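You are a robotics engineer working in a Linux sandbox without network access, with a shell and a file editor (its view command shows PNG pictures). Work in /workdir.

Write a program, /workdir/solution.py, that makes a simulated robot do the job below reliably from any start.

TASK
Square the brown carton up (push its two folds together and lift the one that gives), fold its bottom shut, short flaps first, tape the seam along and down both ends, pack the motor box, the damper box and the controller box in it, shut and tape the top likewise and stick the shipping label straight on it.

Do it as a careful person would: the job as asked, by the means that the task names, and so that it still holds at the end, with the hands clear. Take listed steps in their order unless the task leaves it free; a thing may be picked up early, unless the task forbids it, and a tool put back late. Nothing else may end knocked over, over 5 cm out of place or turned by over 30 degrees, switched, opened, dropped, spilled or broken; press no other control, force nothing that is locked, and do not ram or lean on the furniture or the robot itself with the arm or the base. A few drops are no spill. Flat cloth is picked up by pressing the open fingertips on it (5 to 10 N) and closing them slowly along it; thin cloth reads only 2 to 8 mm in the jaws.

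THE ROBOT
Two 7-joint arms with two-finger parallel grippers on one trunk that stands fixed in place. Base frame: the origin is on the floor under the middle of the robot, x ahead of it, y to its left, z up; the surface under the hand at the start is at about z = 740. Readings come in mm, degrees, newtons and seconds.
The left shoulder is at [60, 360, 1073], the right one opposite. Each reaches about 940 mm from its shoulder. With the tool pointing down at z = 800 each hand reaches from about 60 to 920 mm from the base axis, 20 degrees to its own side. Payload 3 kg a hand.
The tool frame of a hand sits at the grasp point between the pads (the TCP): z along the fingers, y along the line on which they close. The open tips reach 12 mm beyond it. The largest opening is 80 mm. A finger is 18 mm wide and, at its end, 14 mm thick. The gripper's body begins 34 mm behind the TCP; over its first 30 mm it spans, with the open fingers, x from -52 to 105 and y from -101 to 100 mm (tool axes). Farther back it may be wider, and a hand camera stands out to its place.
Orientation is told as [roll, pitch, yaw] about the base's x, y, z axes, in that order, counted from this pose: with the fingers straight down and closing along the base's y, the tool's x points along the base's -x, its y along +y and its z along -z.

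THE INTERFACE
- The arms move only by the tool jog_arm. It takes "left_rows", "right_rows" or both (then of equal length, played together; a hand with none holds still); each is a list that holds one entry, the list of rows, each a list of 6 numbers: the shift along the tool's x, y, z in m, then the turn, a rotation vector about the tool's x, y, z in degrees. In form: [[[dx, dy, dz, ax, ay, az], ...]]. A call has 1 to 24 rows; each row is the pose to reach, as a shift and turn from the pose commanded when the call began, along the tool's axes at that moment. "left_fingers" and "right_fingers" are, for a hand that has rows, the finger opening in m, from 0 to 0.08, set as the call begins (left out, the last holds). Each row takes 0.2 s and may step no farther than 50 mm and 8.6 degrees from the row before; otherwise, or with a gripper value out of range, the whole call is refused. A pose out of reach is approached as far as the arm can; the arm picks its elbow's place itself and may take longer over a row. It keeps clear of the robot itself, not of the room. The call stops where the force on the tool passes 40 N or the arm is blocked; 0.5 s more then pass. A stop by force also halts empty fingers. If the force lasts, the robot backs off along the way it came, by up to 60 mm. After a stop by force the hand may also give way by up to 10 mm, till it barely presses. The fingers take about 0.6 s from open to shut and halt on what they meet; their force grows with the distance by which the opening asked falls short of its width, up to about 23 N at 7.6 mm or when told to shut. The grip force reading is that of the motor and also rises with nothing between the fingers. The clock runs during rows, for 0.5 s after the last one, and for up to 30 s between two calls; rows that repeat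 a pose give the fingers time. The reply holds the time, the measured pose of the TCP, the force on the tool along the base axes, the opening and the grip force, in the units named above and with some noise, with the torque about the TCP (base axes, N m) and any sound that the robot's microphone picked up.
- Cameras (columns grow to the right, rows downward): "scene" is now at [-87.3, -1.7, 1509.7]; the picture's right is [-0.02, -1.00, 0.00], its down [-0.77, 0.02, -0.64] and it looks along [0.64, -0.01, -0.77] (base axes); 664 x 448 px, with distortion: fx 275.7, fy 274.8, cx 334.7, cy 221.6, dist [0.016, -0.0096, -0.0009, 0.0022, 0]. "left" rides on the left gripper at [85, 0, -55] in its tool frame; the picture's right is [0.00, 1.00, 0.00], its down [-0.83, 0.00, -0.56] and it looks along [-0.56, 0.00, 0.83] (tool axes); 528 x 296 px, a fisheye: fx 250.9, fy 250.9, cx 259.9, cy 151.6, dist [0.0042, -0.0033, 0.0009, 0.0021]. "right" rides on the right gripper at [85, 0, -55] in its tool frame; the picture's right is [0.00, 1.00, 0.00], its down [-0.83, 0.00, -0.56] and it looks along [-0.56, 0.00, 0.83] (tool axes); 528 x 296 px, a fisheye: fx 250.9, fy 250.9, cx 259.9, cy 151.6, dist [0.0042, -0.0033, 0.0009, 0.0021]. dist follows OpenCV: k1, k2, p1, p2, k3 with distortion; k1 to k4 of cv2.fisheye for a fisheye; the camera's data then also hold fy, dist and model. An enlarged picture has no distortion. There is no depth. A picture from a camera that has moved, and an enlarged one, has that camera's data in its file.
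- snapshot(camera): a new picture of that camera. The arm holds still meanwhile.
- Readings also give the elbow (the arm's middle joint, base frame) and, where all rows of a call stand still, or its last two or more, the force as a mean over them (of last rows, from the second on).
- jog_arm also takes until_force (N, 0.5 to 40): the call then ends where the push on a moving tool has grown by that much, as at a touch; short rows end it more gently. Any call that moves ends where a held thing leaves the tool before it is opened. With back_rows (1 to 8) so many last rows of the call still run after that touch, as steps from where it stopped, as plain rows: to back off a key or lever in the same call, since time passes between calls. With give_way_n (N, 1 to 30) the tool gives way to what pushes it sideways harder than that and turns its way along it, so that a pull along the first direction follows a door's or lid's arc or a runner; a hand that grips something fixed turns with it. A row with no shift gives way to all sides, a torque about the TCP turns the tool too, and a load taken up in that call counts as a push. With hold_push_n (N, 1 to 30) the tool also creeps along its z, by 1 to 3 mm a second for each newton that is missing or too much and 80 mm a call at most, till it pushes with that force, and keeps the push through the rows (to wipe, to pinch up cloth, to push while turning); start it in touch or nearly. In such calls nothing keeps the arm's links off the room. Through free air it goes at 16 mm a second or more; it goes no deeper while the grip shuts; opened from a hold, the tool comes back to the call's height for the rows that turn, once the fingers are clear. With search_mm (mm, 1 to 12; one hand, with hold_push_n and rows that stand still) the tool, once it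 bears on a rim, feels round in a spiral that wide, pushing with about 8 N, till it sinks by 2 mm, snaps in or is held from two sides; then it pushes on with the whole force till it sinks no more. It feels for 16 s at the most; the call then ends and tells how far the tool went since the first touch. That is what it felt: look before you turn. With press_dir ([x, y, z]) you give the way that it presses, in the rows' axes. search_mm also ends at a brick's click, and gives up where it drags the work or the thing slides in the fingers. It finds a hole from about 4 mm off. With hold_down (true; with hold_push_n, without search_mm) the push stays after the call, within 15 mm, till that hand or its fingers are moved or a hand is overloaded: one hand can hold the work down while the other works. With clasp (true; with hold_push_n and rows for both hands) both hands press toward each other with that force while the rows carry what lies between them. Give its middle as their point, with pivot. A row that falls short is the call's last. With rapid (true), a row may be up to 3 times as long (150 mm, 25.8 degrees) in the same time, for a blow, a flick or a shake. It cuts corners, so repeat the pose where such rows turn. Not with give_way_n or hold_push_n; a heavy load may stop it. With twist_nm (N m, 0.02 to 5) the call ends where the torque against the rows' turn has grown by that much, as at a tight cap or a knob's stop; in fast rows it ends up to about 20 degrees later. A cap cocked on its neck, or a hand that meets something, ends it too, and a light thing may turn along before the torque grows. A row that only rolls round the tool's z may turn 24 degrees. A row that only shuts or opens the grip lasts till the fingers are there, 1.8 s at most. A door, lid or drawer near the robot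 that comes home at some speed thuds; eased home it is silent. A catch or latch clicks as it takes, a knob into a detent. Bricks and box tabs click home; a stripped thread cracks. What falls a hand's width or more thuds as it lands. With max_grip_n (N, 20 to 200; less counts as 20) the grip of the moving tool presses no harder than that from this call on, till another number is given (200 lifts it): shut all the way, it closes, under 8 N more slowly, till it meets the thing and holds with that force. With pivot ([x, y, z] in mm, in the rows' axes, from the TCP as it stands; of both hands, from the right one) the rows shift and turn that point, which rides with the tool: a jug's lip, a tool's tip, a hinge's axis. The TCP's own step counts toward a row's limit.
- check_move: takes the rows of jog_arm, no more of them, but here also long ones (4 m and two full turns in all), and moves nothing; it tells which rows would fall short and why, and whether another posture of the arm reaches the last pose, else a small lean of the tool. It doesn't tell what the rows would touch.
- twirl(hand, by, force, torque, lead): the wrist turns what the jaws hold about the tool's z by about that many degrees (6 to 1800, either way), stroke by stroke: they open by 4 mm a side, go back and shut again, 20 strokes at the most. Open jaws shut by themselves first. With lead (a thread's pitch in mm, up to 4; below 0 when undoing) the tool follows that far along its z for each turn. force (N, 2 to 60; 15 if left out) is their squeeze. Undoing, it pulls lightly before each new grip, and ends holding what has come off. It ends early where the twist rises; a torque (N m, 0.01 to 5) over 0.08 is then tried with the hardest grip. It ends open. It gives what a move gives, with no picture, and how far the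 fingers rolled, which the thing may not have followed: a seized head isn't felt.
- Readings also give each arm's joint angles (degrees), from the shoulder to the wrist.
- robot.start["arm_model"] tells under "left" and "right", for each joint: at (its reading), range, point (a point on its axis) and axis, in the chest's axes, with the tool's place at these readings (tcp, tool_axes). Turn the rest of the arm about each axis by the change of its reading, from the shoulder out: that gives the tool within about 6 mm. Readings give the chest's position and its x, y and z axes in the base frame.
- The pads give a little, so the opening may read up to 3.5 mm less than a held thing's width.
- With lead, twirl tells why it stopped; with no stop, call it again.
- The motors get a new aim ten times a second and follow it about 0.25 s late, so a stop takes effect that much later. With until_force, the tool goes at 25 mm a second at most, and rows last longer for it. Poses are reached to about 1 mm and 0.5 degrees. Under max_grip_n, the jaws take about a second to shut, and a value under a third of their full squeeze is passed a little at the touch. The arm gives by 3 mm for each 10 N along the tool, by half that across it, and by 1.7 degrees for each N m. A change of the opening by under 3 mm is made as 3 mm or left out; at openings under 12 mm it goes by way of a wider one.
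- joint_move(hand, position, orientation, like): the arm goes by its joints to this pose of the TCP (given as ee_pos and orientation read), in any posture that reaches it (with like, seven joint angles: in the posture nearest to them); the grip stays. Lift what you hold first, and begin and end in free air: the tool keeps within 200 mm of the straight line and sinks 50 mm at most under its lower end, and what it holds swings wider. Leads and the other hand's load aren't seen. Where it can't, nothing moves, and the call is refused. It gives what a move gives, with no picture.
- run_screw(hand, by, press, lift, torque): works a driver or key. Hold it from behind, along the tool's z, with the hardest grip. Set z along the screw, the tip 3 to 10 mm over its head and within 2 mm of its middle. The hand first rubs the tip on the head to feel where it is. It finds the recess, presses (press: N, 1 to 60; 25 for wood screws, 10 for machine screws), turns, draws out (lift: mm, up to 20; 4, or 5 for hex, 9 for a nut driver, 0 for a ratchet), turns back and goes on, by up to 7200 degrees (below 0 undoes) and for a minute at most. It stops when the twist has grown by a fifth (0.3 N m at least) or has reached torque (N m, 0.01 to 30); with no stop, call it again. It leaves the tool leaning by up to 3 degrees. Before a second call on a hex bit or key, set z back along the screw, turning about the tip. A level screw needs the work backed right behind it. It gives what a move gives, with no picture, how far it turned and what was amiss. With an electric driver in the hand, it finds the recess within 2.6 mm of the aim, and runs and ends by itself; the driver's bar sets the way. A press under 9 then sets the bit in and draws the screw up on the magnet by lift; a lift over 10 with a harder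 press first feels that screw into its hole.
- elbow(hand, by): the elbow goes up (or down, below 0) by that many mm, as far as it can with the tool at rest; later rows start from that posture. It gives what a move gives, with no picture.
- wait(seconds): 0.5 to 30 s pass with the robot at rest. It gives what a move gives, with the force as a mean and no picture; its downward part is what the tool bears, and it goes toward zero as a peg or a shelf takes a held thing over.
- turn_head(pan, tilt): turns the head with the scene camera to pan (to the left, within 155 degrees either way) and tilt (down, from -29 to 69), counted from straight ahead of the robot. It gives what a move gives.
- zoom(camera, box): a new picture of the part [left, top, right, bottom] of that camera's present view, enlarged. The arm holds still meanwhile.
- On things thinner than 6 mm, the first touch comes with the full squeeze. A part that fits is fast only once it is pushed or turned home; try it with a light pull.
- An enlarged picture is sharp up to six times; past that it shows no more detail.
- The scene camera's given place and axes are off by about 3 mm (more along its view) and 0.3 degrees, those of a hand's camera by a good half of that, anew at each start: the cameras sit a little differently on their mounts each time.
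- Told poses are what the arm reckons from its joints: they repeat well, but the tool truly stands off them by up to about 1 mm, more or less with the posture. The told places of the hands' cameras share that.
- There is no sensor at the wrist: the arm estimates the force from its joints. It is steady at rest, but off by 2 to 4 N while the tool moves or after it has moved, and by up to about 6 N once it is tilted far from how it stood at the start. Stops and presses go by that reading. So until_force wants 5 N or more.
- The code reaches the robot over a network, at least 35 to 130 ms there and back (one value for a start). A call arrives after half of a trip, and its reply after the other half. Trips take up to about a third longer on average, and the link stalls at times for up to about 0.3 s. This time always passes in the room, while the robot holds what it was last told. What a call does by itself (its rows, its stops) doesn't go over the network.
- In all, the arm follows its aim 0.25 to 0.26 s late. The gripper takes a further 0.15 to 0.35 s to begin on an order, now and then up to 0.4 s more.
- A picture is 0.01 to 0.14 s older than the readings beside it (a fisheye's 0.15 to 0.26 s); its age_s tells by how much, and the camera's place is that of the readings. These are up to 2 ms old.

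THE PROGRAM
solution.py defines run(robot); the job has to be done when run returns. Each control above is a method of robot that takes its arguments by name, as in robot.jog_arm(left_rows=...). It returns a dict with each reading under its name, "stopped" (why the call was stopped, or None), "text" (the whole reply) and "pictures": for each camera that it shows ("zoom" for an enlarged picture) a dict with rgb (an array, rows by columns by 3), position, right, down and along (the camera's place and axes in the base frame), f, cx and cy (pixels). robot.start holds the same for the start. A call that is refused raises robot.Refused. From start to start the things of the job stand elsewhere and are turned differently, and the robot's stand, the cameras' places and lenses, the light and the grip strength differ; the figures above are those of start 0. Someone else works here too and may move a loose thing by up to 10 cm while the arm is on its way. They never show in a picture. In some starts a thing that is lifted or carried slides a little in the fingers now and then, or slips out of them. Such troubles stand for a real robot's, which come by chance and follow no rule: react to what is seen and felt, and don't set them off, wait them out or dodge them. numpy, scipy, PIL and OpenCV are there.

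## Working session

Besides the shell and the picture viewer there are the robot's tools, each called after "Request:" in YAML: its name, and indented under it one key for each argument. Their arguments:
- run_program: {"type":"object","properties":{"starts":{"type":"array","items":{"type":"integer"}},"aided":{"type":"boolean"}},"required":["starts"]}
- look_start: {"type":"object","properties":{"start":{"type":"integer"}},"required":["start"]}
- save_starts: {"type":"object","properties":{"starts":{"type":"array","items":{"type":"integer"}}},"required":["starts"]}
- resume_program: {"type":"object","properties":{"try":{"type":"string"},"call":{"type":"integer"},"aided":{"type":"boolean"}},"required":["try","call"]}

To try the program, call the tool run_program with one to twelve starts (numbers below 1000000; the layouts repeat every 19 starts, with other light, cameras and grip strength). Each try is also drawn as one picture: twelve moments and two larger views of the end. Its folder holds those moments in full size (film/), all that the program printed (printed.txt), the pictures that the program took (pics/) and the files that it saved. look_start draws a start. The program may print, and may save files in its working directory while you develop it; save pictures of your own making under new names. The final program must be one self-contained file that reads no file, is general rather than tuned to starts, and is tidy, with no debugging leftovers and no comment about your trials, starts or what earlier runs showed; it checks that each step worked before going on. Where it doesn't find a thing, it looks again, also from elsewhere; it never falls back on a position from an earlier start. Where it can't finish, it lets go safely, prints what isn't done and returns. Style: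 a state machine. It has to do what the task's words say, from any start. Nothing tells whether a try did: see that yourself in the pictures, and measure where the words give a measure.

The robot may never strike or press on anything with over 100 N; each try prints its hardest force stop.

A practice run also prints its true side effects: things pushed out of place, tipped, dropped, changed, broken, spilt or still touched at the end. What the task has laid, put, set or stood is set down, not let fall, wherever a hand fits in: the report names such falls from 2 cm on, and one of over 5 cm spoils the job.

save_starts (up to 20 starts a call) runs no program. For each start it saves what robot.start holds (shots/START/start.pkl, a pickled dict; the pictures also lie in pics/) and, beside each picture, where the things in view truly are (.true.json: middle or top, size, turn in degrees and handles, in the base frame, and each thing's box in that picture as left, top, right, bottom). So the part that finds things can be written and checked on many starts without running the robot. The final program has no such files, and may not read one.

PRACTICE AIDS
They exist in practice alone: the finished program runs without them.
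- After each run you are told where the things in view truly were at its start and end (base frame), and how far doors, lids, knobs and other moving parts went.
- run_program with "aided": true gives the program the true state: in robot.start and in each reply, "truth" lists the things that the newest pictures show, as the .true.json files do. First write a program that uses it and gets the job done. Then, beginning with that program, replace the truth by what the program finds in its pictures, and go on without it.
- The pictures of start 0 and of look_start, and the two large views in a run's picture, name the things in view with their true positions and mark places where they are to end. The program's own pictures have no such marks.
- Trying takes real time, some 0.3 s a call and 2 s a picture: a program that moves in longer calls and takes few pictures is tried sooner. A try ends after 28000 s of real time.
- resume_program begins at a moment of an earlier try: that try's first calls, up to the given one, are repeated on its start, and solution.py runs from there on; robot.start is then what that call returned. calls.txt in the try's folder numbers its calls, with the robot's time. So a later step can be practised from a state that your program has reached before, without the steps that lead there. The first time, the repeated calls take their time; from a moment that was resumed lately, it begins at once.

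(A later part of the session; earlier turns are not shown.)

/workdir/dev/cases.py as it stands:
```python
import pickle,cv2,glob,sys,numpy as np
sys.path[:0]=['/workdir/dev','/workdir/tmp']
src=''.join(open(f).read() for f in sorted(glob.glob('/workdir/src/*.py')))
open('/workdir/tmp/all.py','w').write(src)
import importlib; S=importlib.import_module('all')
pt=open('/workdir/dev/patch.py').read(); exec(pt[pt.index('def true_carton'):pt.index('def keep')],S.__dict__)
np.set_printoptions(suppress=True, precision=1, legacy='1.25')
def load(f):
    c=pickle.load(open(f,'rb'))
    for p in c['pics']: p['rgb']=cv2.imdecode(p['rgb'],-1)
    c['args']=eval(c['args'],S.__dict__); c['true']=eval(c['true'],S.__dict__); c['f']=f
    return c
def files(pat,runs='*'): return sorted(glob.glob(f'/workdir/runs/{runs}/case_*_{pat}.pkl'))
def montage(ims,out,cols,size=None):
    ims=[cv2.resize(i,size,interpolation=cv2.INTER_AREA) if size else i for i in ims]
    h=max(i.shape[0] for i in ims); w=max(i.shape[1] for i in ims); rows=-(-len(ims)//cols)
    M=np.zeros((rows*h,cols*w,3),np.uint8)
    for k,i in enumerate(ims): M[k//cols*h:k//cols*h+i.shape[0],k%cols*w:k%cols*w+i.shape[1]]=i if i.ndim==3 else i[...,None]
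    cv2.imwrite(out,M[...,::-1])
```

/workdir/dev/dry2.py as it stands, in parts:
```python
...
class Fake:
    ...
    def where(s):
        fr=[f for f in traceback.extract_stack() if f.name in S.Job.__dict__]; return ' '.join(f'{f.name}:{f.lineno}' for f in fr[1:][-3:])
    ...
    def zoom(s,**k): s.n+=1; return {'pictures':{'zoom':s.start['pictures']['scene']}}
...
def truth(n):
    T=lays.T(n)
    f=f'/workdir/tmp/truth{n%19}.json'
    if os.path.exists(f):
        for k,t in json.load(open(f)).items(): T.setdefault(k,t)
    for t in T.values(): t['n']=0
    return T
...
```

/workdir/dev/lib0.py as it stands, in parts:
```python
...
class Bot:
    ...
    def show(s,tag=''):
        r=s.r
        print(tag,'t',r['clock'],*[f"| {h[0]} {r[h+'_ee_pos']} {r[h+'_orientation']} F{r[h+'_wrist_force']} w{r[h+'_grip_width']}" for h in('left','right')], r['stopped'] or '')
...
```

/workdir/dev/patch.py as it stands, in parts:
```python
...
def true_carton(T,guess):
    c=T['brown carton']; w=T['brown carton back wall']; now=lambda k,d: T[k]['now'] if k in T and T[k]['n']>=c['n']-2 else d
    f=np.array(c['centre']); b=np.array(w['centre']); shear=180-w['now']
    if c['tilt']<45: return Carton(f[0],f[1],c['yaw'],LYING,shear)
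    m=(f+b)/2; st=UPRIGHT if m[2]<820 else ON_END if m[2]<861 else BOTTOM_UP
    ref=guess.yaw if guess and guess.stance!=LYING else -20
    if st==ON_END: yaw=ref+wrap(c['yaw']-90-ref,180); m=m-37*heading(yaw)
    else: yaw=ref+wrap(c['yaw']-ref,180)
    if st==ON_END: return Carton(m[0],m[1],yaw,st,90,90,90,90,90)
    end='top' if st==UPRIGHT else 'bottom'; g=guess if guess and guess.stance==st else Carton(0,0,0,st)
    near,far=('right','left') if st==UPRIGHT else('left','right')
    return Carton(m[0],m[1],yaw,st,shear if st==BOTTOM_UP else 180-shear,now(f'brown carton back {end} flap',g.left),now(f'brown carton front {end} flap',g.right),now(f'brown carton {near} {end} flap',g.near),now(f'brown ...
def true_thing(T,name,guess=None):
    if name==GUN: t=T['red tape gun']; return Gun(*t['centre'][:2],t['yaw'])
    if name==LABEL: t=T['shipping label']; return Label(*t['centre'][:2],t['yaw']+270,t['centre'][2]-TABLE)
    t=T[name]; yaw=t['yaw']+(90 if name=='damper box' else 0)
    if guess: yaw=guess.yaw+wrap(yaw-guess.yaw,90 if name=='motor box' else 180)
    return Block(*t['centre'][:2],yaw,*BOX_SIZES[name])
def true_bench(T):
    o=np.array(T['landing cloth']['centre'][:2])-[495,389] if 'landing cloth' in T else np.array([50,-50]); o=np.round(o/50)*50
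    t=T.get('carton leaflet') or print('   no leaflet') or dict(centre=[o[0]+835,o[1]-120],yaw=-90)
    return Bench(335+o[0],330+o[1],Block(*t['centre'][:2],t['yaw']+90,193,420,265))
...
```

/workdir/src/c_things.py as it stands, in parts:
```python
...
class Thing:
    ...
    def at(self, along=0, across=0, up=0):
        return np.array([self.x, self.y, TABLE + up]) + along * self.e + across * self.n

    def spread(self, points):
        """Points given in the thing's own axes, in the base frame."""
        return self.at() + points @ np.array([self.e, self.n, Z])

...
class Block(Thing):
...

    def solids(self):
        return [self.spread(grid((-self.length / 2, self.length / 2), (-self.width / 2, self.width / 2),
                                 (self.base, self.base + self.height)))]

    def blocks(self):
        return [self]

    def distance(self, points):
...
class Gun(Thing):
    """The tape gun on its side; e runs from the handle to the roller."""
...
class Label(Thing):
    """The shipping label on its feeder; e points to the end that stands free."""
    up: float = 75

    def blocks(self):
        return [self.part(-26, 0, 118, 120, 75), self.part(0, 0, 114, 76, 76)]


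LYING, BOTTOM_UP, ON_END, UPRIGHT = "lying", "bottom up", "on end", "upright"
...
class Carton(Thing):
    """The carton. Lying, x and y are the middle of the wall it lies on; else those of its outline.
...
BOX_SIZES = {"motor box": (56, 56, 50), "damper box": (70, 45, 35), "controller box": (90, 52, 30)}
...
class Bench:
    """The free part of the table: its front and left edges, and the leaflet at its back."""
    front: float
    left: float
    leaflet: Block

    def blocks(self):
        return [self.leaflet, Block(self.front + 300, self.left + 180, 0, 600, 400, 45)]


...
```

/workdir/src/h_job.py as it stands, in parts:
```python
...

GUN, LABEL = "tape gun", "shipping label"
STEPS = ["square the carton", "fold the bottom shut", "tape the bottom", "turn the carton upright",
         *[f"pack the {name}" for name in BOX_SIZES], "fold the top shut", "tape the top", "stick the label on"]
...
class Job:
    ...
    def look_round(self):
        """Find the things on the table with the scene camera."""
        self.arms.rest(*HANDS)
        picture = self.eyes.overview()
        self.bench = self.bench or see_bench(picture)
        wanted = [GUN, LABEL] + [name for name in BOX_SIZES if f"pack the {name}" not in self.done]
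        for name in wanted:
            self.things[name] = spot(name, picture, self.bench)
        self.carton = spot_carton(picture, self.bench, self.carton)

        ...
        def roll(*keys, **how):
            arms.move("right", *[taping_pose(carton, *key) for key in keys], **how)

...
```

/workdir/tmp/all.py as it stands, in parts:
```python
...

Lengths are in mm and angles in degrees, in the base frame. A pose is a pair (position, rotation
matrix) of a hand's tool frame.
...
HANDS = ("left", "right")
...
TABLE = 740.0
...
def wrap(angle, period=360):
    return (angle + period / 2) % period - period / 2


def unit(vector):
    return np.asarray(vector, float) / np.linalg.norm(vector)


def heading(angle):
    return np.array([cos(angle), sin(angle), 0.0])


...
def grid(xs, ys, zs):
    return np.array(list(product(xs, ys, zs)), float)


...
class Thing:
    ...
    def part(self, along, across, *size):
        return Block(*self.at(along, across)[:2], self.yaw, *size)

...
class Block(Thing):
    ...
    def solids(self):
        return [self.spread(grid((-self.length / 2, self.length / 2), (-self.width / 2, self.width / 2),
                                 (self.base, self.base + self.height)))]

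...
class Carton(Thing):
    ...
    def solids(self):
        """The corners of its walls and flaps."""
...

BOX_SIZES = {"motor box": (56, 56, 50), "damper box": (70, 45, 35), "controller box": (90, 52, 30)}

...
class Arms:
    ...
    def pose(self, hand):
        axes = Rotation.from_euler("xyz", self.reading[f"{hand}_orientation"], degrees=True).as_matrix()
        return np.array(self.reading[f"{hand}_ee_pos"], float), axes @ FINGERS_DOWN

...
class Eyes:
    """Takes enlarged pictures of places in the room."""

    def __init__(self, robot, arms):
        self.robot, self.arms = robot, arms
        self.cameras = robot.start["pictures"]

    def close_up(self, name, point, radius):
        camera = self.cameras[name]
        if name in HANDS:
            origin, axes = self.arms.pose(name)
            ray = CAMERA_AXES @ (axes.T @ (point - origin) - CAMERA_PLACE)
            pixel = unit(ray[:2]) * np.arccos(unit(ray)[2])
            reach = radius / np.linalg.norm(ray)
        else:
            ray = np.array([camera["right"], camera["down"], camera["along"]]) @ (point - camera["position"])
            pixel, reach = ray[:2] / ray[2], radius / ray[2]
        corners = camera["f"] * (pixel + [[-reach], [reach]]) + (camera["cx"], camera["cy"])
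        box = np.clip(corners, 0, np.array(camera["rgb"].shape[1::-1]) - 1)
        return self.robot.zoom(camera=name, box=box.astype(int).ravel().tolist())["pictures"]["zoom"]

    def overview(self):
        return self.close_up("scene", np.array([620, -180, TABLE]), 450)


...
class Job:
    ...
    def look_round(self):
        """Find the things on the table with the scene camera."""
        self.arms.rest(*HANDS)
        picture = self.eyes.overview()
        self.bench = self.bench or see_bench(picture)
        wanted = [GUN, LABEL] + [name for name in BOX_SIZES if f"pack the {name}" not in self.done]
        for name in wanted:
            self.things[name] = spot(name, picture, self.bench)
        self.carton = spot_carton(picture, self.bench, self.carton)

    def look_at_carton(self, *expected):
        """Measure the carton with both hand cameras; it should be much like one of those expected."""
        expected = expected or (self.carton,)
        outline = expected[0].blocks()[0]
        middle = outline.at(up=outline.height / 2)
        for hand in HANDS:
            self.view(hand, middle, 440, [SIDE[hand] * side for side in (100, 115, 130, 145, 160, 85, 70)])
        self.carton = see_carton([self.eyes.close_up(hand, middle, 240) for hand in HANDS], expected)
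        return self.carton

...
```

View /workdir/tmp/m0.png

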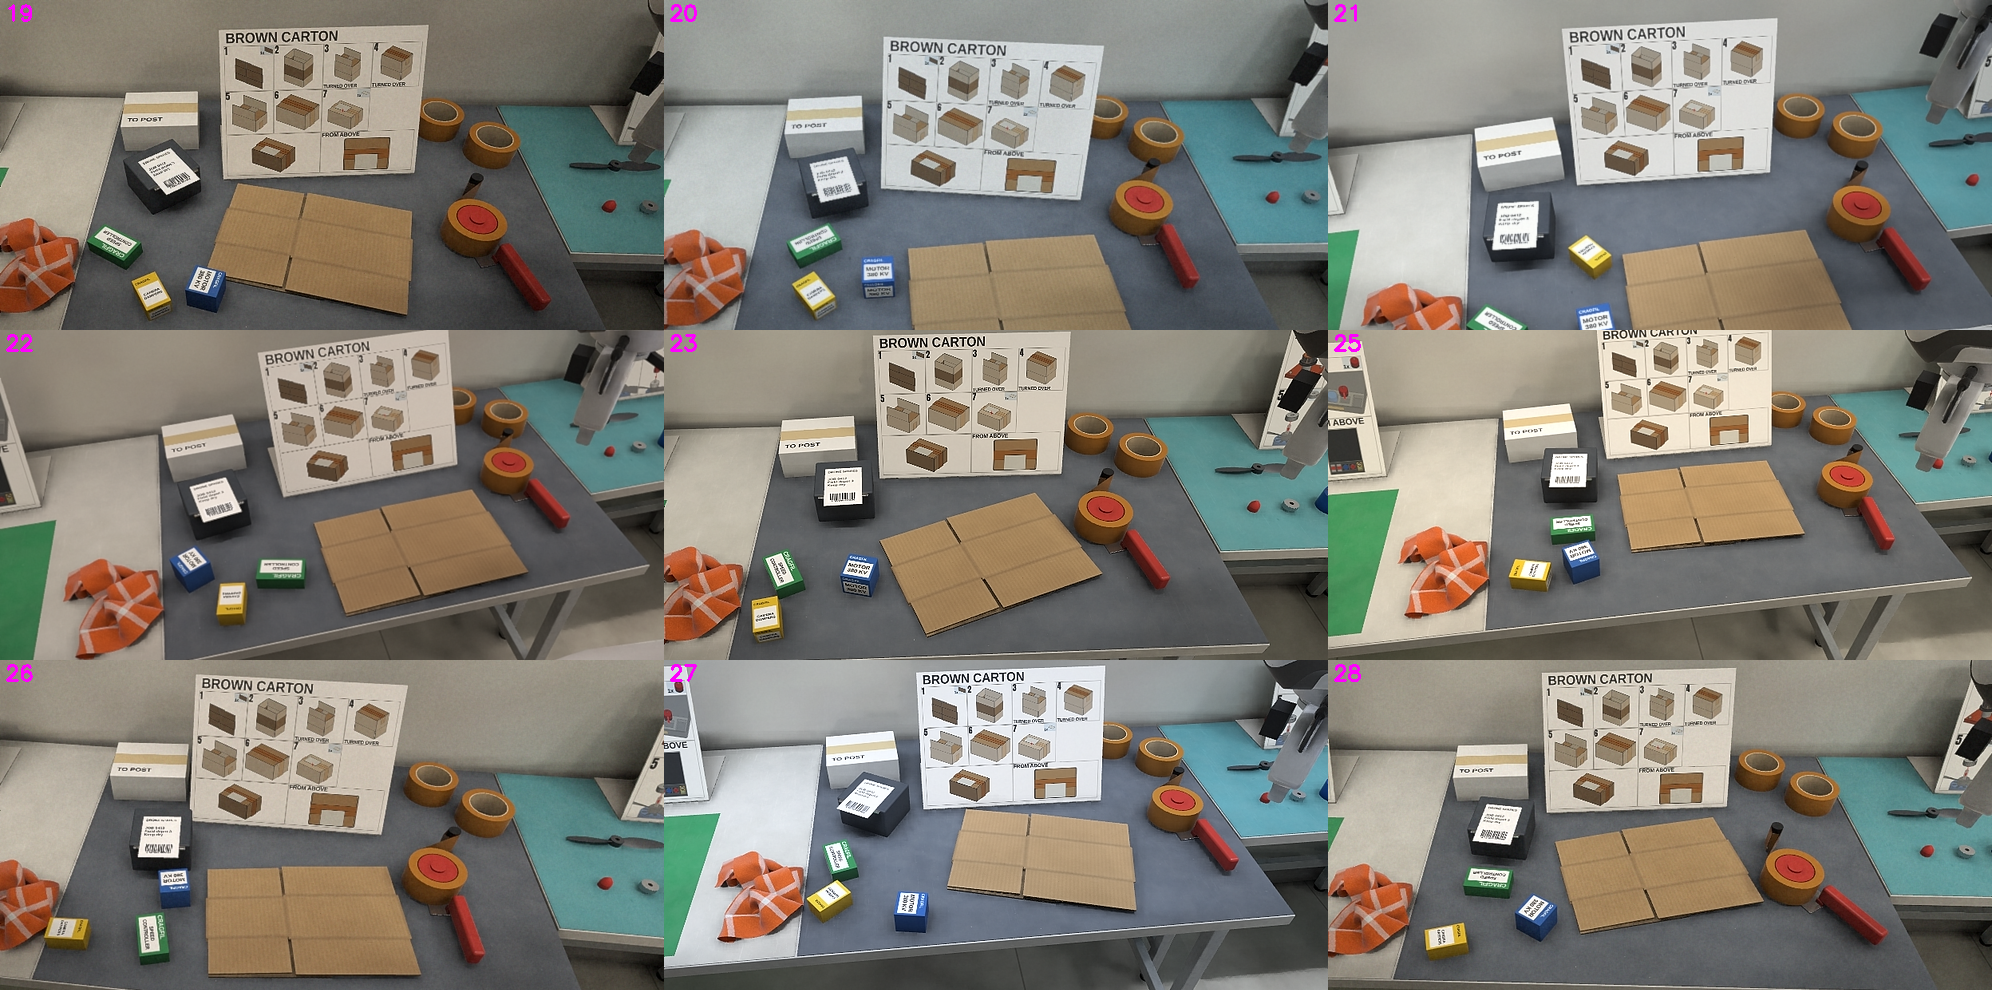

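View /workdir/tmp/m1.png

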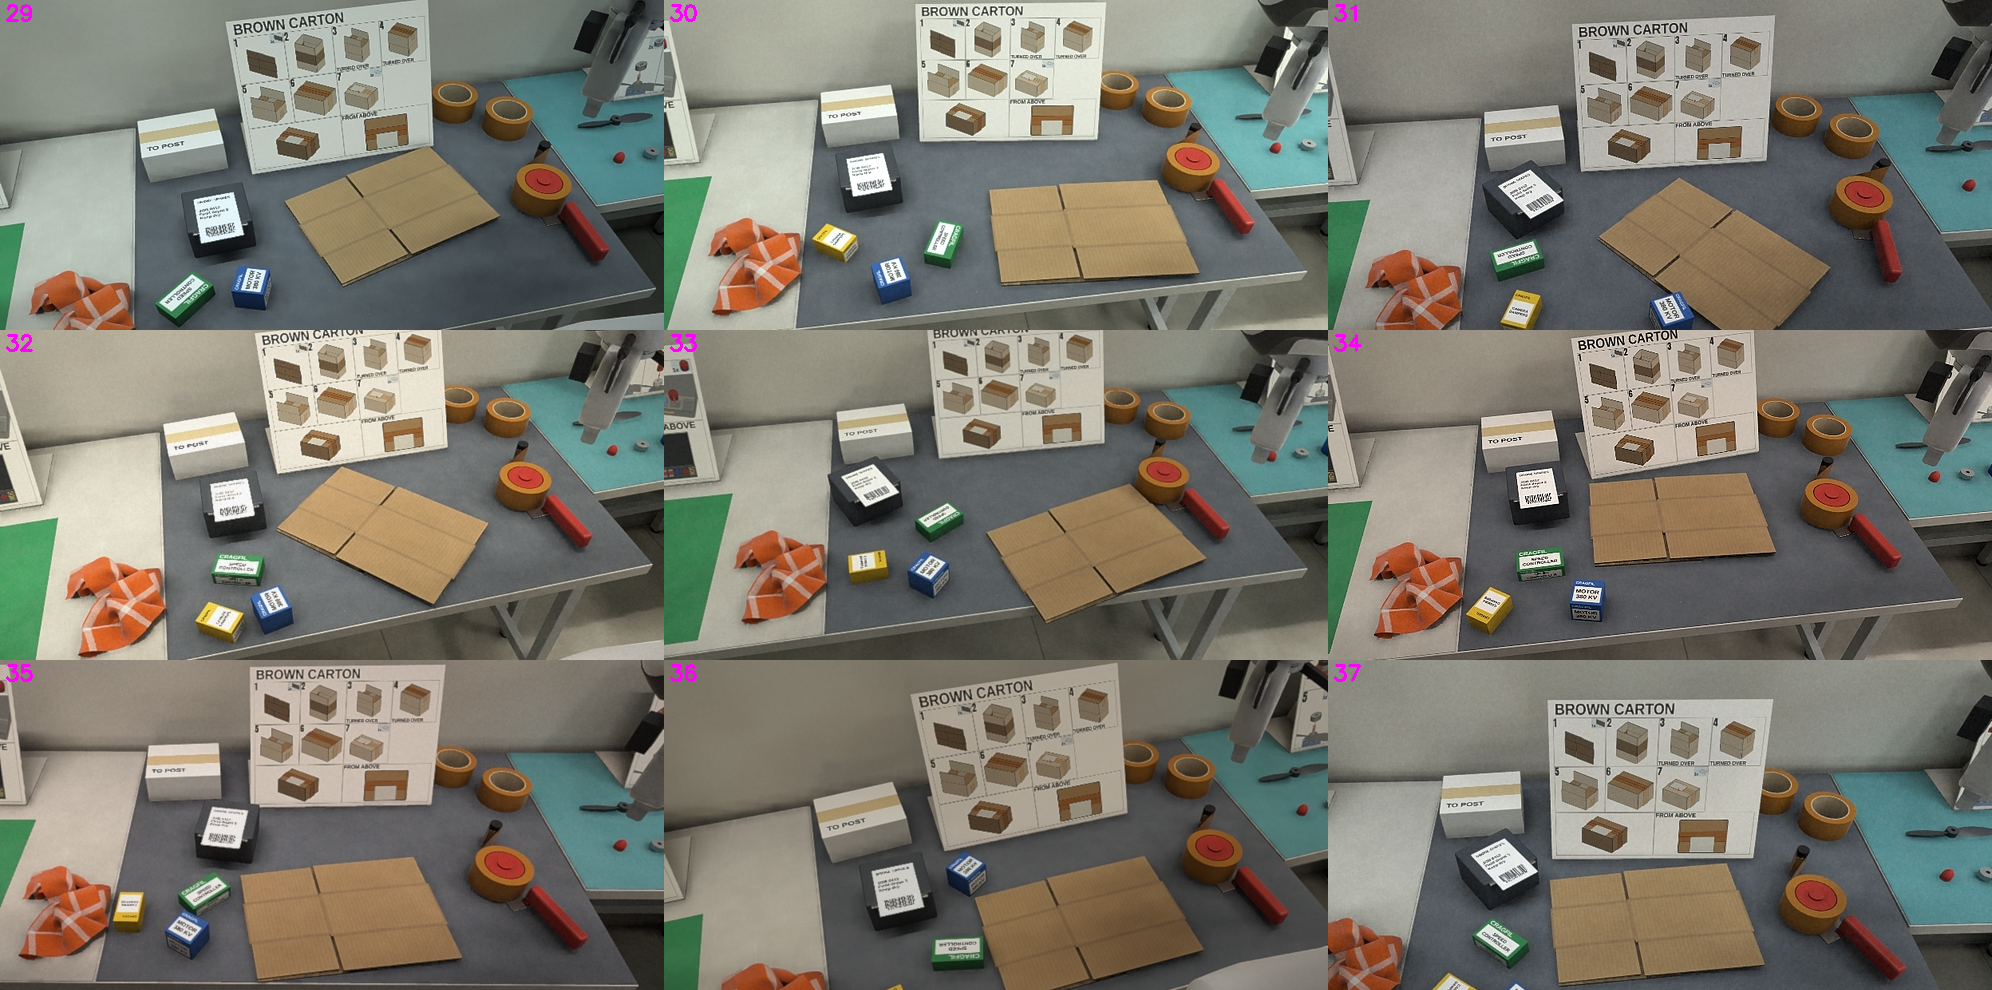

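```bash
cd /workdir; cat > tmp/col.py <<'EOF'
import sys; sys.path.insert(0,'/workdir/dev')
from cases import *
import json,lays
def proj(p,P):
    r=(np.asarray(P,float)-p['position'])@np.array([p['right'],p['down'],p['along']]).T
    return r[...,:2]/r[...,2:]*p['f']+(p['cx'],p['cy'])
def lift(p,h=740):
    H,W=p['rgb'].shape[:2]; u,v=np.meshgrid(np.arange(W),np.arange(H))
    d=((u-p['cx'])/p['f'])[...,None]*p['right']+((v-p['cy'])/p['f'])[...,None]*p['down']+p['along']
    return p['position']+d*((h-p['position'][2])/np.minimum(d[...,2:],-1e-6))
def feat(p):
    a=np.log(cv2.GaussianBlur(p['rgb'].astype(np.float32),(0,0),1)+8); return np.dstack([a[...,0]-a[...,1],a[...,2]-a[...,1],a[...,1]])
def sil(p,t):
    m=np.zeros(p['rgb'].shape[:2],np.uint8)
    for s in t.solids(): cv2.fillConvexPoly(m,cv2.convexHull(proj(p,s).astype(np.int32)),1)
    return m
import matplotlib; matplotlib.use('Agg'); import matplotlib.pyplot as plt
fig,ax=plt.subplots(1,2,figsize=(18,9))
for f in files('see_bench','06[23]*')+files('see_carton','06[23]*'):
    c=load(f); n=int(f.split('start')[1].split('/')[0]); T=lays.T(n%19); T.update(json.load(open(f'tmp/truth{n%19}.json')))
    for t in T.values(): t['n']=0
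    for p in c['pics']:
        F=feat(p); P=lift(p); k=(P[...,0]>490)&(P[...,0]<700)&(P[...,1]>-520)&(P[...,1]<150)
        s=F[k]; s=s[(abs(s[:,0])<.25)&(abs(s[:,1]-.1)<.25)]; t=np.median(s,0)
        if n<24: print(n,c['kind'],np.round(t,2),np.round(np.percentile(s,[10,90],axis=0)-t,2).ravel().round(2).tolist(),end=' ')
        F=F-t; th=[('motor box','b'),('damper box','y'),('controller box','g')]
        things=[(S.true_thing(T,a),b) for a,b in th]
        if 'brown carton' in T: things.append((S.true_carton(T,None),'brown'))
        if 'red tape gun' in T: g=S.true_thing(T,S.GUN); things+=[(g.part(-89,-18,100,16,20,20),'r'),(g.part(36,10,70,70,2,55),'orange')]
        things.append((S.true_thing(T,S.LABEL).part(0,0,100,66,1,74),'c'))
        things.append((S.Block(*T['landing cloth']['centre'][:2],0,100,100,10),'m'))
        for o,col in things:
            if c['kind']!='see_bench' and col!='brown': continue
            m=cv2.erode(sil(p,o),np.ones((3,3)))>0; v=F[m]; v=v[np.random.permutation(len(v))[:150]]
            ax[0].plot(v[:,0],v[:,1],'.',ms=2,color=col); ax[1].plot(v[:,1],v[:,2],'.',ms=2,color=col)
            if col=='brown' and n<24: print('carton',np.median(v,0).round(2).tolist())
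        v=s[np.random.permutation(len(s))[:200]]-t; ax[0].plot(v[:,0],v[:,1],'k.',ms=1); ax[1].plot(v[:,1],v[:,2],'k.',ms=1)
for a in ax: a.grid()
plt.tight_layout(); plt.savefig('tmp/m.png',dpi=80)
EOF
python tmp/col.py 2>&1 | tail -20
```

```text
Traceback (most recent call last):
  File "/workdir/tmp/col.py", line 17, in <module>
    import matplotlib; matplotlib.use('Agg'); import matplotlib.pyplot as plt
    ^^^^^^^^^^^^^^^^^
ModuleNotFoundError: No module named 'matplotlib'
```

```bash
cd /workdir; python - <<'EOF'
s=open('tmp/col.py').read()
s=s.replace("import matplotlib; matplotlib.use('Agg'); import matplotlib.pyplot as plt\nfig,ax=plt.subplots(1,2,figsize=(18,9))","""
COL=dict(b=(255,0,0),y=(0,200,200),g=(0,160,0),brown=(30,80,150),r=(0,0,255),orange=(0,150,255),c=(200,200,0),m=(255,0,255),k=(0,0,0))
class Ax:
    def __init__(s,x0,y0):
        s.im=np.full((800,800,3),255,np.uint8); s.o=np.array([x0,y0])
        for v in np.arange(-3,3,.5):
            x,y=((v-s.o)*230).astype(int); cv2.line(s.im,(x,0),(x,800),(220,)*3); cv2.line(s.im,(0,800-y),(800,800-y),(220,)*3)
            cv2.putText(s.im,f'{v}',(x,795),0,.4,(0,0,0)); cv2.putText(s.im,f'{v}',(2,800-y),0,.4,(0,0,0))
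    def plot(s,x,y,fmt,ms,color='k'):
        q=((np.c_[x,y]-s.o)*230).astype(int); q=q[((q>0)&(q<799)).all(1)]; s.im[800-q[:,1],q[:,0]]=COL[color]
ax=[Ax(-1.7,-2.3),Ax(-2.3,-2)]
""").replace("for a in ax: a.grid()\nplt.tight_layout(); plt.savefig('tmp/m.png',dpi=80)","cv2.imwrite('tmp/m.png',np.hstack([a.im for a in ax]))")
s=s.replace("np.set_printoptions","#").replace("import json,lays","import json,lays\nnp.set_printoptions(precision=2)").replace("t,2),np.round(np.percentile(s,[10,90],axis=0)-t,2).ravel().round(2).tolist()","t,2),np.round(np.percentile(s,[10,90],axis=0)-t,2).ravel()").replace("np.median(v,0).round(2).tolist()","np.median(v,0)")
open('tmp/col.py','w').write(s)
EOF
python tmp/col.py 2>&1 | tail -20
```

```text
19 see_bench [-0.   -0.    4.48] [-0.01 -0.02 -0.45  0.03  0.02  0.14] carton [ 0.23 -0.36  0.34]
20 see_bench [-0.1   0.1   4.75] [-0.01 -0.03 -0.31  0.04  0.01  0.08] carton [ 0.23 -0.36  0.2 ]
21 see_bench [-0.07  0.09  4.83] [-0.01 -0.08 -0.4   0.05  0.01  0.07] carton [ 0.23 -0.36  0.12]
22 see_bench [-0.    0.03  4.51] [-0.02 -0.07 -0.21  0.03  0.01  0.64] carton [ 0.24 -0.36  0.28]
23 see_bench [-0.02  0.02  4.59] [-0.01 -0.03 -0.35  0.04  0.01  0.1 ] carton [ 0.23 -0.36  0.34]
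19 see_carton [-0.01 -0.    4.44] [-0.01 -0.03 -0.26  0.03  0.01  0.16] carton [ 0.24 -0.36  0.27]
19 see_carton [-0.01 -0.01  4.51] [-0.01 -0.01 -0.19  0.01  0.01  0.17] carton [ 0.24 -0.35  0.27]
20 see_carton [-0.13  0.12  4.95] [-0.01 -0.01 -0.28  0.01  0.01  0.06] carton [ 0.24 -0.36 -0.  ]
20 see_carton [-0.09  0.1   4.81] [-0.01 -0.01 -0.24  0.02  0.01  0.14] carton [ 0.23 -0.35  0.09]
21 see_carton [-0.15  0.12  5.02] [-0.01 -0.09 -0.27  0.07  0.01  0.07] carton [ 0.24 -0.35 -0.03]
21 see_carton [-0.03  0.09  4.92] [-0.01 -0.01 -0.34  0.01  0.01  0.08] carton [ 0.23 -0.36  0.04]
23 see_carton [-0.01  0.02  4.3 ] [-0.01 -0.02 -0.32  0.02  0.01  0.15] carton [ 0.24 -0.36  0.33]
23 see_carton [-0.03  0.03  4.53] [-0.01 -0.01 -0.29  0.02  0.01  0.11] carton [ 0.24 -0.36  0.35]
```

View /workdir/tmp/m.png

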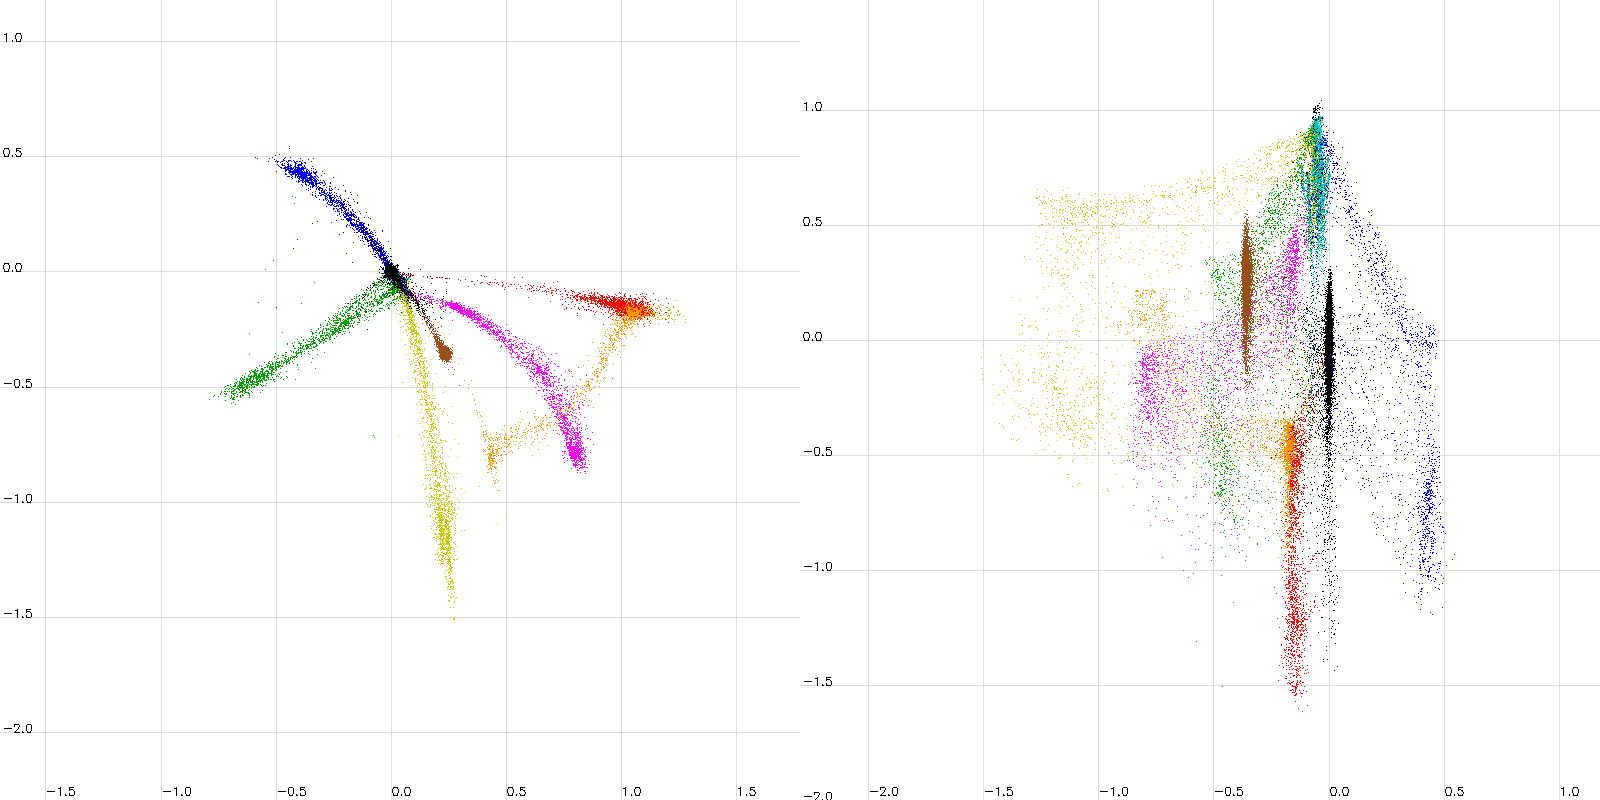

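```bash
cd /workdir; cat > src/g_eyes.py <<'EOF'


# ---------------------------------------------------------------- seeing

CAMERA_PLACE = np.array([85.0, 0, -55])
CAMERA_AXES = np.array([[0, 1, 0], [-0.827, 0, -0.562], [-0.562, 0, 0.827]])
CARTON, TAPE, GUN, LABEL = "carton", "tape", "tape gun", "shipping label"

# Hue, its tolerance and least strength, counted from the colour of the table.
TINTS = {CARTON: (-58, 11, 0.24), TAPE: (-60, 9, 0.6), GUN: (-8, 13, 0.5), "motor box": (133, 22, 0.25),
         "damper box": (-80, 10, 0.48), "controller box": (-143, 22, 0.33)}


class Lost(Trouble):
    """A thing is not where it was looked for."""


class View:
    """A picture without distortion, and where it was taken from."""

    def __init__(self, picture, table_tint=None):
        self.origin = np.array(picture["position"])
        self.axes = np.array([picture["right"], picture["down"], picture["along"]])
        self.f, self.centre = picture["f"], np.array([picture["cx"], picture["cy"]])
        levels = np.log(cv2.GaussianBlur(picture["rgb"].astype(np.float32), (0, 0), 0.8) + 4)
        self.light = levels[..., 1]
        self.pixels = np.dstack(np.indices(self.light.shape)[::-1])
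        tint = levels[..., [0, 2]] - levels[..., [1]]
        self.table_tint = self.find_table_tint(tint) if table_tint is None else table_tint
        red, blue = np.moveaxis(tint - self.table_tint, 2, 0)
        self.hue, self.strength = np.degrees(np.arctan2(blue, red)), np.hypot(red, blue)

    def find_table_tint(self, tint):
        """Of the greys at table height the table's is the bluest."""
        greys = tint[self.within((400, 800), (-600, 200)) & (np.abs(tint).max(2) < 0.3)]
        if len(greys) < 500:
            raise Lost("the table is not in view")
        blueness = greys[:, 1] - greys[:, 0]
        return np.median(greys[np.abs(blueness - np.percentile(blueness, 75)) < 0.04], axis=0)

    def project(self, points):
        rays = (points - self.origin) @ self.axes.T
        return rays[..., :2] / np.maximum(rays[..., 2:], 5) * self.f + self.centre

    def lift(self, pixels, up=0):
        """The points at a height over the table that pixels show."""
        rays = (pixels - self.centre) / self.f @ self.axes[:2] + self.axes[2]
        return self.origin + rays * (TABLE + up - self.origin[2]) / np.minimum(rays[..., 2:], -1e-3)

    def within(self, xs, ys, up=0):
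        x, y, _ = np.moveaxis(self.lift(self.pixels, up), 2, 0)
        return (x > xs[0]) & (x < xs[1]) & (y > ys[0]) & (y < ys[1])

    def scale(self, point):
        return self.f / ((point - self.origin) @ self.axes[2])

    def cover(self, solids):
        """The pixels that some convex solids would cover."""
        mask = np.zeros(self.light.shape, np.uint8)
        for solid in solids:
            cv2.fillConvexPoly(mask, cv2.convexHull((self.project(solid) * 16).astype(np.int32)), 1, shift=4)
        return mask

    def tinted(self, name):
        hue, tolerance, strength = TINTS[name]
        return (np.abs(wrap(self.hue - hue)) < tolerance) & (self.strength > strength)

    def table(self):
        return self.strength < 0.05

    def white(self):
        return (self.strength < 0.22) & (self.light > np.percentile(self.light[self.table()], 60) + 0.25)

    def clue(self, name):
        """For each pixel: 1 where it shows the thing, -1 where it does not, 0 where it may hide it."""
        if name == LABEL:
            return np.where(closed(self.white(), 5), 1, -1).astype(np.float32)
        own, plain = self.tinted(name), self.strength < TINTS[name][2]
        if name in BOX_SIZES:
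            plain = plain & ~closed(self.white(), 5) | self.tinted(CARTON) & ~own
        return own.astype(np.float32) - plain


def closed(mask, size):
    return cv2.morphologyEx(mask.astype(np.uint8), cv2.MORPH_CLOSE, np.ones((size, size))) > 0


def opened(mask, size):
    return cv2.morphologyEx(mask.astype(np.uint8), cv2.MORPH_OPEN, np.ones((size, size))) > 0


def largest_patch(mask):
    _, patches, stats, _ = cv2.connectedComponentsWithStats(mask.astype(np.uint8), connectivity=4)
    return patches == 1 + stats[1:, cv2.CC_STAT_AREA].argmax() if len(stats) > 1 else mask


class Fit:
    """Matches a thing's outline to the clues in some views."""

    def __init__(self, name, views, clues=None):
        self.name, self.views = name, views
        self.clues = [cv2.GaussianBlur(clue, (0, 0), 1.2) for clue in clues or [view.clue(name) for view in views]]

    def score(self, thing):
        solids = thing.solids()
        return sum(float(cv2.multiply(clue, view.cover(solids), dtype=cv2.CV_32F).sum())
                   for view, clue in zip(self.views, self.clues))

    def improve(self, thing, steps, halvings):
        """Pattern search over some of a thing's fields."""
        best = self.score(thing)
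        for scale in 0.5 ** np.arange(halvings + 1):
            for _ in range(12):
                before = best
                for (name, step), sign in product(steps.items(), (1, -1)):
                    trial = replace(thing, **{name: getattr(thing, name) + sign * step * scale})
                    score = self.score(trial)
                    if score > best + 2 * step * scale:
                        thing, best = trial, score
                if best == before:
                    break
        return thing

    def best(self, guesses, steps, halvings):
        rough = [self.improve(guess, steps, 1) for guess in guesses]
        return self.improve(max(rough, key=self.score), steps, halvings)

    def match(self, thing):
        """The share of the telling pixels in and near the outline that agree with it, in the worst view."""
        shares = []
        for view, clue in zip(self.views, self.clues):
            cover = view.cover(thing.solids())
            near = cv2.dilate(cover, np.ones((3, 3)), iterations=int(np.sqrt(cover.sum()) / 12)) > cover
            inside = clue[cover > 0]
            agreed, against = (inside > 0.3).sum(), (inside < -0.3).sum() + (clue[near] > 0.3).sum()
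            shares.append(agreed / max(agreed + against, 0.3 * cover.sum(), 1))
        return min(shares)

    def checked(self, thing, least):
        if self.match(thing) < least:
            raise Lost(f"the {self.name} is not to be seen")
        return thing


def densest(view, clue, up, size):
    """The place at a height over the table where a square of some size holds most of a clue."""
    side = int(size * view.scale(np.array([600, -150, TABLE])))
    sums = cv2.blur(clue, (side, side))
    return view.lift(view.pixels.reshape(-1, 2)[sums.argmax()], up)[:2]


def see_bench(view):
    table = largest_patch(opened(view.table() & ~view.white() & view.within((200, 1100), (-800, 500)), 3))
    x, y, _ = view.lift(view.pixels[table]).T
    front, left = np.percentile(x, 0.3) - 2, np.percentile(y, 99.7) + 4
    white = opened(view.white(), 3)
    border = white & ~np.roll(white, -1, axis=0) & np.roll(table, -3, axis=0)
    foot = view.lift(view.pixels[border & view.within((front + 300, front + 600), (left - 780, left - 220))])
    if len(foot) < 50:
        raise Lost("the leaflet is not to be seen")
    lines = [(yaw, depth) for yaw in np.arange(-15, 15.5, 1) for depth in (foot @ heading(yaw))[::5]]
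    yaw, depth = max(lines, key=lambda line: (np.abs(foot @ heading(line[0]) - line[1]) < 4).sum())
    ends = np.percentile(foot[np.abs(foot @ heading(yaw) - depth) < 5] @ heading(yaw + 90), (1, 99))
    middle = depth * heading(yaw) + ends.mean() * heading(yaw + 90)
    return Bench(front, left, Block(*middle[:2], yaw, 0, max(420, 830 - np.ptp(ends)), 265))


def on_bench(view, bench, up):
    return view.within((bench.front - 40, bench.front + 560), (bench.left - 980, bench.left + 110), up)


def spot(name, view, bench):
    """Find the gun, the label or a box anywhere on the table."""
    clue = np.where(on_bench(view, bench, 30), view.clue(name), -1)
    if name == LABEL:
        dark = view.table() & (view.light < np.median(view.light[view.table()]) - 0.35)
        feeder = densest(view, (dark & on_bench(view, bench, 50)) * np.float32(1), 50, 130)
        near = view.within(feeder[0] + (-110, 70), feeder[1] + (-90, 90), 75)
        place = densest(view, np.where(near, clue, -1), 75, 90)
        guesses = [Label(*place, yaw) for yaw in (140, 180, 220)]
    elif name == GUN:
        place = densest(view, np.maximum(clue, 0), 55, 65)
        guesses = [Gun(*(place - along * heading(yaw)[:2]), yaw) for yaw in range(-60, 61, 30) for along in (36, -89)]
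    else:
        place = densest(view, np.maximum(clue, 0), 25, 70)
        guesses = [Block(*place, yaw, *BOX_SIZES[name]) for yaw in (0, 45, 90, 135)]
    fit = Fit(name, [view], [clue])
    return fit.checked(fit.best(guesses, dict(x=8, y=8, yaw=10), 3), 0.5)


def see(name, view, expected):
    """Measure the gun, the label or a box from near by."""
    fit = Fit(name, [view])
    guesses = [replace(expected, yaw=expected.yaw + angle) for angle in (0, -15, 15)]
    return fit.checked(fit.best(guesses, dict(x=4, y=4, yaw=4), 4), 0.75)


def spot_carton(view, bench, expected):
    """Find the carton anywhere on the table, in one of some expected shapes."""
    card = opened(view.tinted(CARTON) & ~view.tinted(TAPE), 3)
    patch = largest_patch(card & on_bench(view, bench, 0))
    if patch.sum() < 500:
        raise Lost("the carton is not to be seen")
    guesses = []
    for carton, angle in product(expected, (0, -30, 30)):
        carton = replace(carton, yaw=carton.yaw + angle)
        outline = carton.blocks()[0]
        shift = view.lift(view.pixels[patch].mean(0), outline.height / 2) - outline.at()
        guesses.append(replace(carton, x=carton.x + shift[0], y=carton.y + shift[1]))
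    fit = Fit(CARTON, [view])
    return fit.checked(fit.best(guesses, dict(x=16, y=16, yaw=8), 3), 0.7)


def see_carton(views, expected):
    """Measure the carton from two sides; it should be much like one of those expected."""
    fit = Fit(CARTON, views)
    steps = dict(x=6, y=6, yaw=3)
    carton = fit.best(expected, steps, 1)
    if carton.shear > 10 and carton.stance != ON_END:
        steps["shear"] = 4
    if carton.stance in (BOTTOM_UP, UPRIGHT):
        steps.update(left=8, right=8)
        for flap in ("left", "right", "near", "far"):
            carton = max((replace(carton, **{flap: getattr(carton, flap) + change}) for change in range(-90, 91, 15)),
                         key=lambda trial: fit.score(trial) - 5 * abs(getattr(trial, flap) - getattr(carton, flap)))
    return fit.checked(fit.improve(carton, steps, 4), 0.85)


class Eyes:
    """Takes enlarged pictures of places in the room."""

    def __init__(self, robot, arms):
        self.robot, self.arms = robot, arms
        self.cameras = robot.start["pictures"]
        self.table_tints = {}

    def close_up(self, name, point, radius):
        camera = self.cameras[name]
        if name in HANDS:
            origin, axes = self.arms.pose(name)
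            ray = CAMERA_AXES @ (axes.T @ (point - origin) - CAMERA_PLACE)
            pixel = unit(ray[:2]) * np.arccos(unit(ray)[2])
            reach = radius / np.linalg.norm(ray)
        else:
            ray = np.array([camera["right"], camera["down"], camera["along"]]) @ (point - camera["position"])
            pixel, reach = ray[:2] / ray[2], radius / ray[2]
        corners = camera["f"] * (pixel + [[-reach], [reach]]) + (camera["cx"], camera["cy"])
        box = np.clip(corners, 0, np.array(camera["rgb"].shape[1::-1]) - 1)
        picture = self.robot.zoom(camera=name, box=box.astype(int).ravel().tolist())["pictures"]["zoom"]
        view = View(picture, self.table_tints.get(name))
        self.table_tints[name] = view.table_tint
        return view

    def overview(self):
        return self.close_up("scene", np.array([620, -180, TABLE]), 450)
EOF
python - <<'EOF'
s=open('src/c_things.py').read()
s=s.replace('''    def blocks(self):
        return [self.part(-89''','''    def solids(self):
        """Its red parts: the handle and the hub of the roll."""
        hub = [36 * X + 10 * Y + 55 * Z + 38 * heading(angle) for angle in range(0, 360, 20)]
        return [self.spread(grid((-152, -26), (-29, -7), (12, 46))), self.spread(np.array(hub))]

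    def blocks(self):
        return [self.part(-89''')
s=s.replace('''    up: float = 75

''','''    up: float = 75

    def solids(self):
        return [self.spread(grid((-57, 57), (-38, 38), (self.up,)))]

''')
s=s.replace('''"""The free part of the table: its front and left edges, and the leaflet at its back."""''','''"""The free part of the table: its front and left edges, and the foot of the leaflet at its back."""''')
s=s.replace('''        return [self.leaflet, Block(self.front + 300, self.left + 180, 0, 600, 400, 45)]''','''        slope = [self.leaflet.part(100 + back, 0, 200, self.leaflet.width, height)
                 for back, height in ((0, 90), (28, 180), (56, 265))]
        return slope + [Block(self.front + 300, self.left + 180, 0, 600, 400, 45)]''')
open('src/c_things.py','w').write(s)
s=open('src/h_job.py').read()
s=s.replace('GUN, LABEL = "tape gun", "shipping label"\n','')
s=s.replace("self.carton = spot_carton(picture, self.bench, self.carton)","self.carton = spot_carton(picture, self.bench, [self.carton or Carton(0, 0, -95, LYING, 2)])")
open('src/h_job.py','w').write(s)
EOF
cat > dev/v_scene.py <<'EOF'
import sys; sys.path.insert(0,'/workdir/dev')
from cases import *
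import json,lays,time
def draw(im,v,t,col=(255,0,255)):
    cs,_=cv2.findContours(v.cover(t.solids()),cv2.RETR_LIST,cv2.CHAIN_APPROX_NONE); cv2.drawContours(im,cs,-1,col,1)
def diff(a,b,per=360):
    d=(a.at()-b.at())[:2]; return f'{d[0]:.0f},{d[1]:.0f},{S.wrap(a.yaw-b.yaw,per):.0f}'
if __name__=='__main__':
  ims=[]
  for f in files('see_bench',sys.argv[1]):
    c=load(f); n=int(f.split('start')[1].split('/')[0]); T=lays.T(n%19); T.update(json.load(open(f'/workdir/tmp/truth{n%19}.json')))
    for t in T.values(): t['n']=0
    t0=time.time(); v=S.View(c['pics'][0]); im=c['pics'][0]['rgb'].copy(); b=S.see_bench(v); o=np.array(T['landing cloth']['centre'][:2])-[495,389]
    s=f"{n} b {b.front-335-o[0]:.0f},{b.left-330-o[1]:.0f} leaf {b.leaflet.x:.0f},{b.leaflet.y:.0f},{b.leaflet.yaw:.0f},{b.leaflet.width:.0f}"
    if 'carton leaflet' in T: s+=f" ({T['carton leaflet']['centre'][0]-b.leaflet.x:.0f},{T['carton leaflet']['centre'][1]-b.leaflet.y:.0f})"
    draw(im,v,b.leaflet)
    ms=[]; chk=S.Fit.checked; S.Fit.checked=lambda self,t,l:(ms.append(self.match(t)),t)[1]
    for nm in (S.GUN,S.LABEL,*S.BOX_SIZES):
        r=S.spot(nm,v,b); draw(im,v,r)
        try: s+=f' |{nm[:3]} '+diff(r,S.true_thing(T,nm),90 if nm=='motor box' else 180 if nm in S.BOX_SIZES else 360)
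        except KeyError: s+=f' |{nm[:3]} ?'
        s+=f' {ms[-1]:.2f}'
    r=S.spot_carton(v,b,[S.Carton(0,0,-95,S.LYING,2)]); draw(im,v,r)
    s+=' |c '+(diff(r,S.true_carton(T,None)) if 'brown carton' in T else '?')+f' {ms[-1]:.2f}'
    print(s,f'{time.time()-t0:.1f}s'); ims.append(im[:400]); S.Fit.checked=chk
  montage(ims[:6],'/workdir/tmp/m0.png',3)
EOF
python dev/v_scene.py '06[23]*'
```

```text
19 b 7,-18 leaf 763,-161,5,420 (83,5) |tap 6,5,-2 0.93 |shi -247,-693,-87 0.00 |mot 6,5,5 0.93 |dam 7,5,0 0.68 |con 8,6,-2 0.92 |c 7,5,0 0.98 2.3s
20 b 6,-30 leaf 706,-152,-6,420 (87,-1) |tap 6,-6,-2 0.92 |shi 6,-7,-1 0.99 |mot 25,-5,-3 0.51 |dam 17,-1,-3 0.60 |con 6,-8,0 0.76 |c 5,-4,-1 0.99 2.2s
21 b 3,-27 leaf 750,-235,-4,420 (89,-0) |tap 3,-5,-1 0.93 |shi 1,-5,1 0.99 |mot 14,-5,-3 0.54 |dam 1,-3,0 0.79 |con 2,-5,1 0.88 |c 2,-6,0 0.99 2.0s
22 b 6,-21 leaf 829,-323,2,420 |tap ? 0.93 |shi 6,1,0 0.99 |mot 3,1,-4 0.93 |dam 5,-0,1 0.85 |con 5,-1,0 0.73 |c 7,-0,-1 0.99 2.2s
23 b 3,-14 leaf 873,-149,0,420 (82,-5) |tap 8,4,-1 0.94 |shi 3,8,1 0.99 |mot 7,5,5 0.65 |dam 13,8,-1 0.71 |con 2,6,0 0.98 |c 4,4,0 0.98 2.0s
25 b -2,-17 leaf 954,-312,0,423 |tap -6,14,-2 0.91 |shi -7,7,-0 0.97 |mot -3,6,-2 0.95 |dam -4,7,0 0.78 |con -7,6,0 0.81 |c -4,7,0 0.97 2.0s
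26 b 0,-25 leaf 777,-80,0,420 |tap 2,-8,-2 0.93 |shi 3,-3,0 0.98 |mot 4,-3,2 0.97 |dam -3,-3,2 0.85 |con -1,-3,0 0.92 |c -0,-6,-1 0.98 2.5s
27 b 0,-22 leaf 873,-257,-1,420 |tap ? 0.92 |shi 0,-1,1 1.00 |mot 0,-1,1 0.89 |dam 1,-3,-3 0.84 |con -0,-2,-1 0.92 |c 3,-3,-1 0.98 2.3s
28 b -0,-22 leaf 853,-144,5,420 |tap 0,6,0 0.92 |shi -6,2,1 0.99 |mot -2,2,-0 0.91 |dam -4,-1,0 0.87 |con -5,2,5 0.85 |c -2,3,0 0.96 2.2s
29 b 2,-17 leaf 811,-198,1,515 (90,-53) |tap 0,7,-1 0.93 |shi 1,3,-0 0.99 |mot 2,5,2 0.80 |dam 0,7,2 0.77 |con 0,4,-2 0.86 |c 1,5,-1 0.98 2.0s
30 b -8,-26 leaf 887,-256,-7,420 |tap ? 0.91 |shi -8,-3,-1 0.99 |mot -9,-3,-3 0.91 |dam -4,-2,-5 0.70 |con -7,-3,0 0.86 |c -8,-3,-1 0.97 1.9s
31 b -5,-26 leaf 796,-238,0,420 |tap -4,-1,-2 0.90 |shi -11,-4,1 1.00 |mot -4,-5,-4 0.77 |dam -6,-6,7 0.69 |con -10,-5,-1 0.87 |c ? 0.98 2.1s
32 b 6,-26 leaf 905,-182,-1,694 |tap 10,-17,-5 0.89 |shi 8,-6,0 0.99 |mot 4,-7,-3 0.91 |dam 7,-4,-5 0.76 |con 15,-5,4 0.51 |c ? 0.99 2.0s
33 b -0,-20 leaf 957,-312,-1,420 |tap ? 0.91 |shi -3,2,0 1.00 |mot -1,2,1 0.70 |dam -3,1,2 0.86 |con -3,2,-4 0.79 |c -3,0,0 0.96 2.0s
34 b 3,-18 leaf 908,-304,7,492 |tap 1,8,-1 0.93 |shi 3,3,0 1.00 |mot 9,3,4 0.62 |dam 5,2,2 0.90 |con 11,5,2 0.61 |c 4,5,0 0.98 2.1s
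35 b 6,-21 leaf 872,-233,2,434 |tap 6,3,1 0.93 |shi -82,-644,-31 0.00 |mot 12,-4,-13 0.66 |dam 5,2,1 0.82 |con 4,2,4 0.55 |c 5,2,0 0.99 2.0s
36 b 5,-15 leaf 748,-309,0,420 (86,-6) |tap 6,6,-2 0.93 |shi 3,6,0 0.99 |mot 8,8,8 0.69 |dam 2,6,2 0.87 |con 3,5,-1 0.81 |c 5,7,0 0.99 2.2s
37 b -4,-24 leaf 693,-169,-2,420 (99,1) |tap -4,-1,-1 0.94 |shi -5,-1,0 0.99 |mot -5,-2,1 0.96 |dam -5,-1,0 0.87 |con -2,-3,-4 0.73 |c -4,-2,0 0.98 2.1s
```

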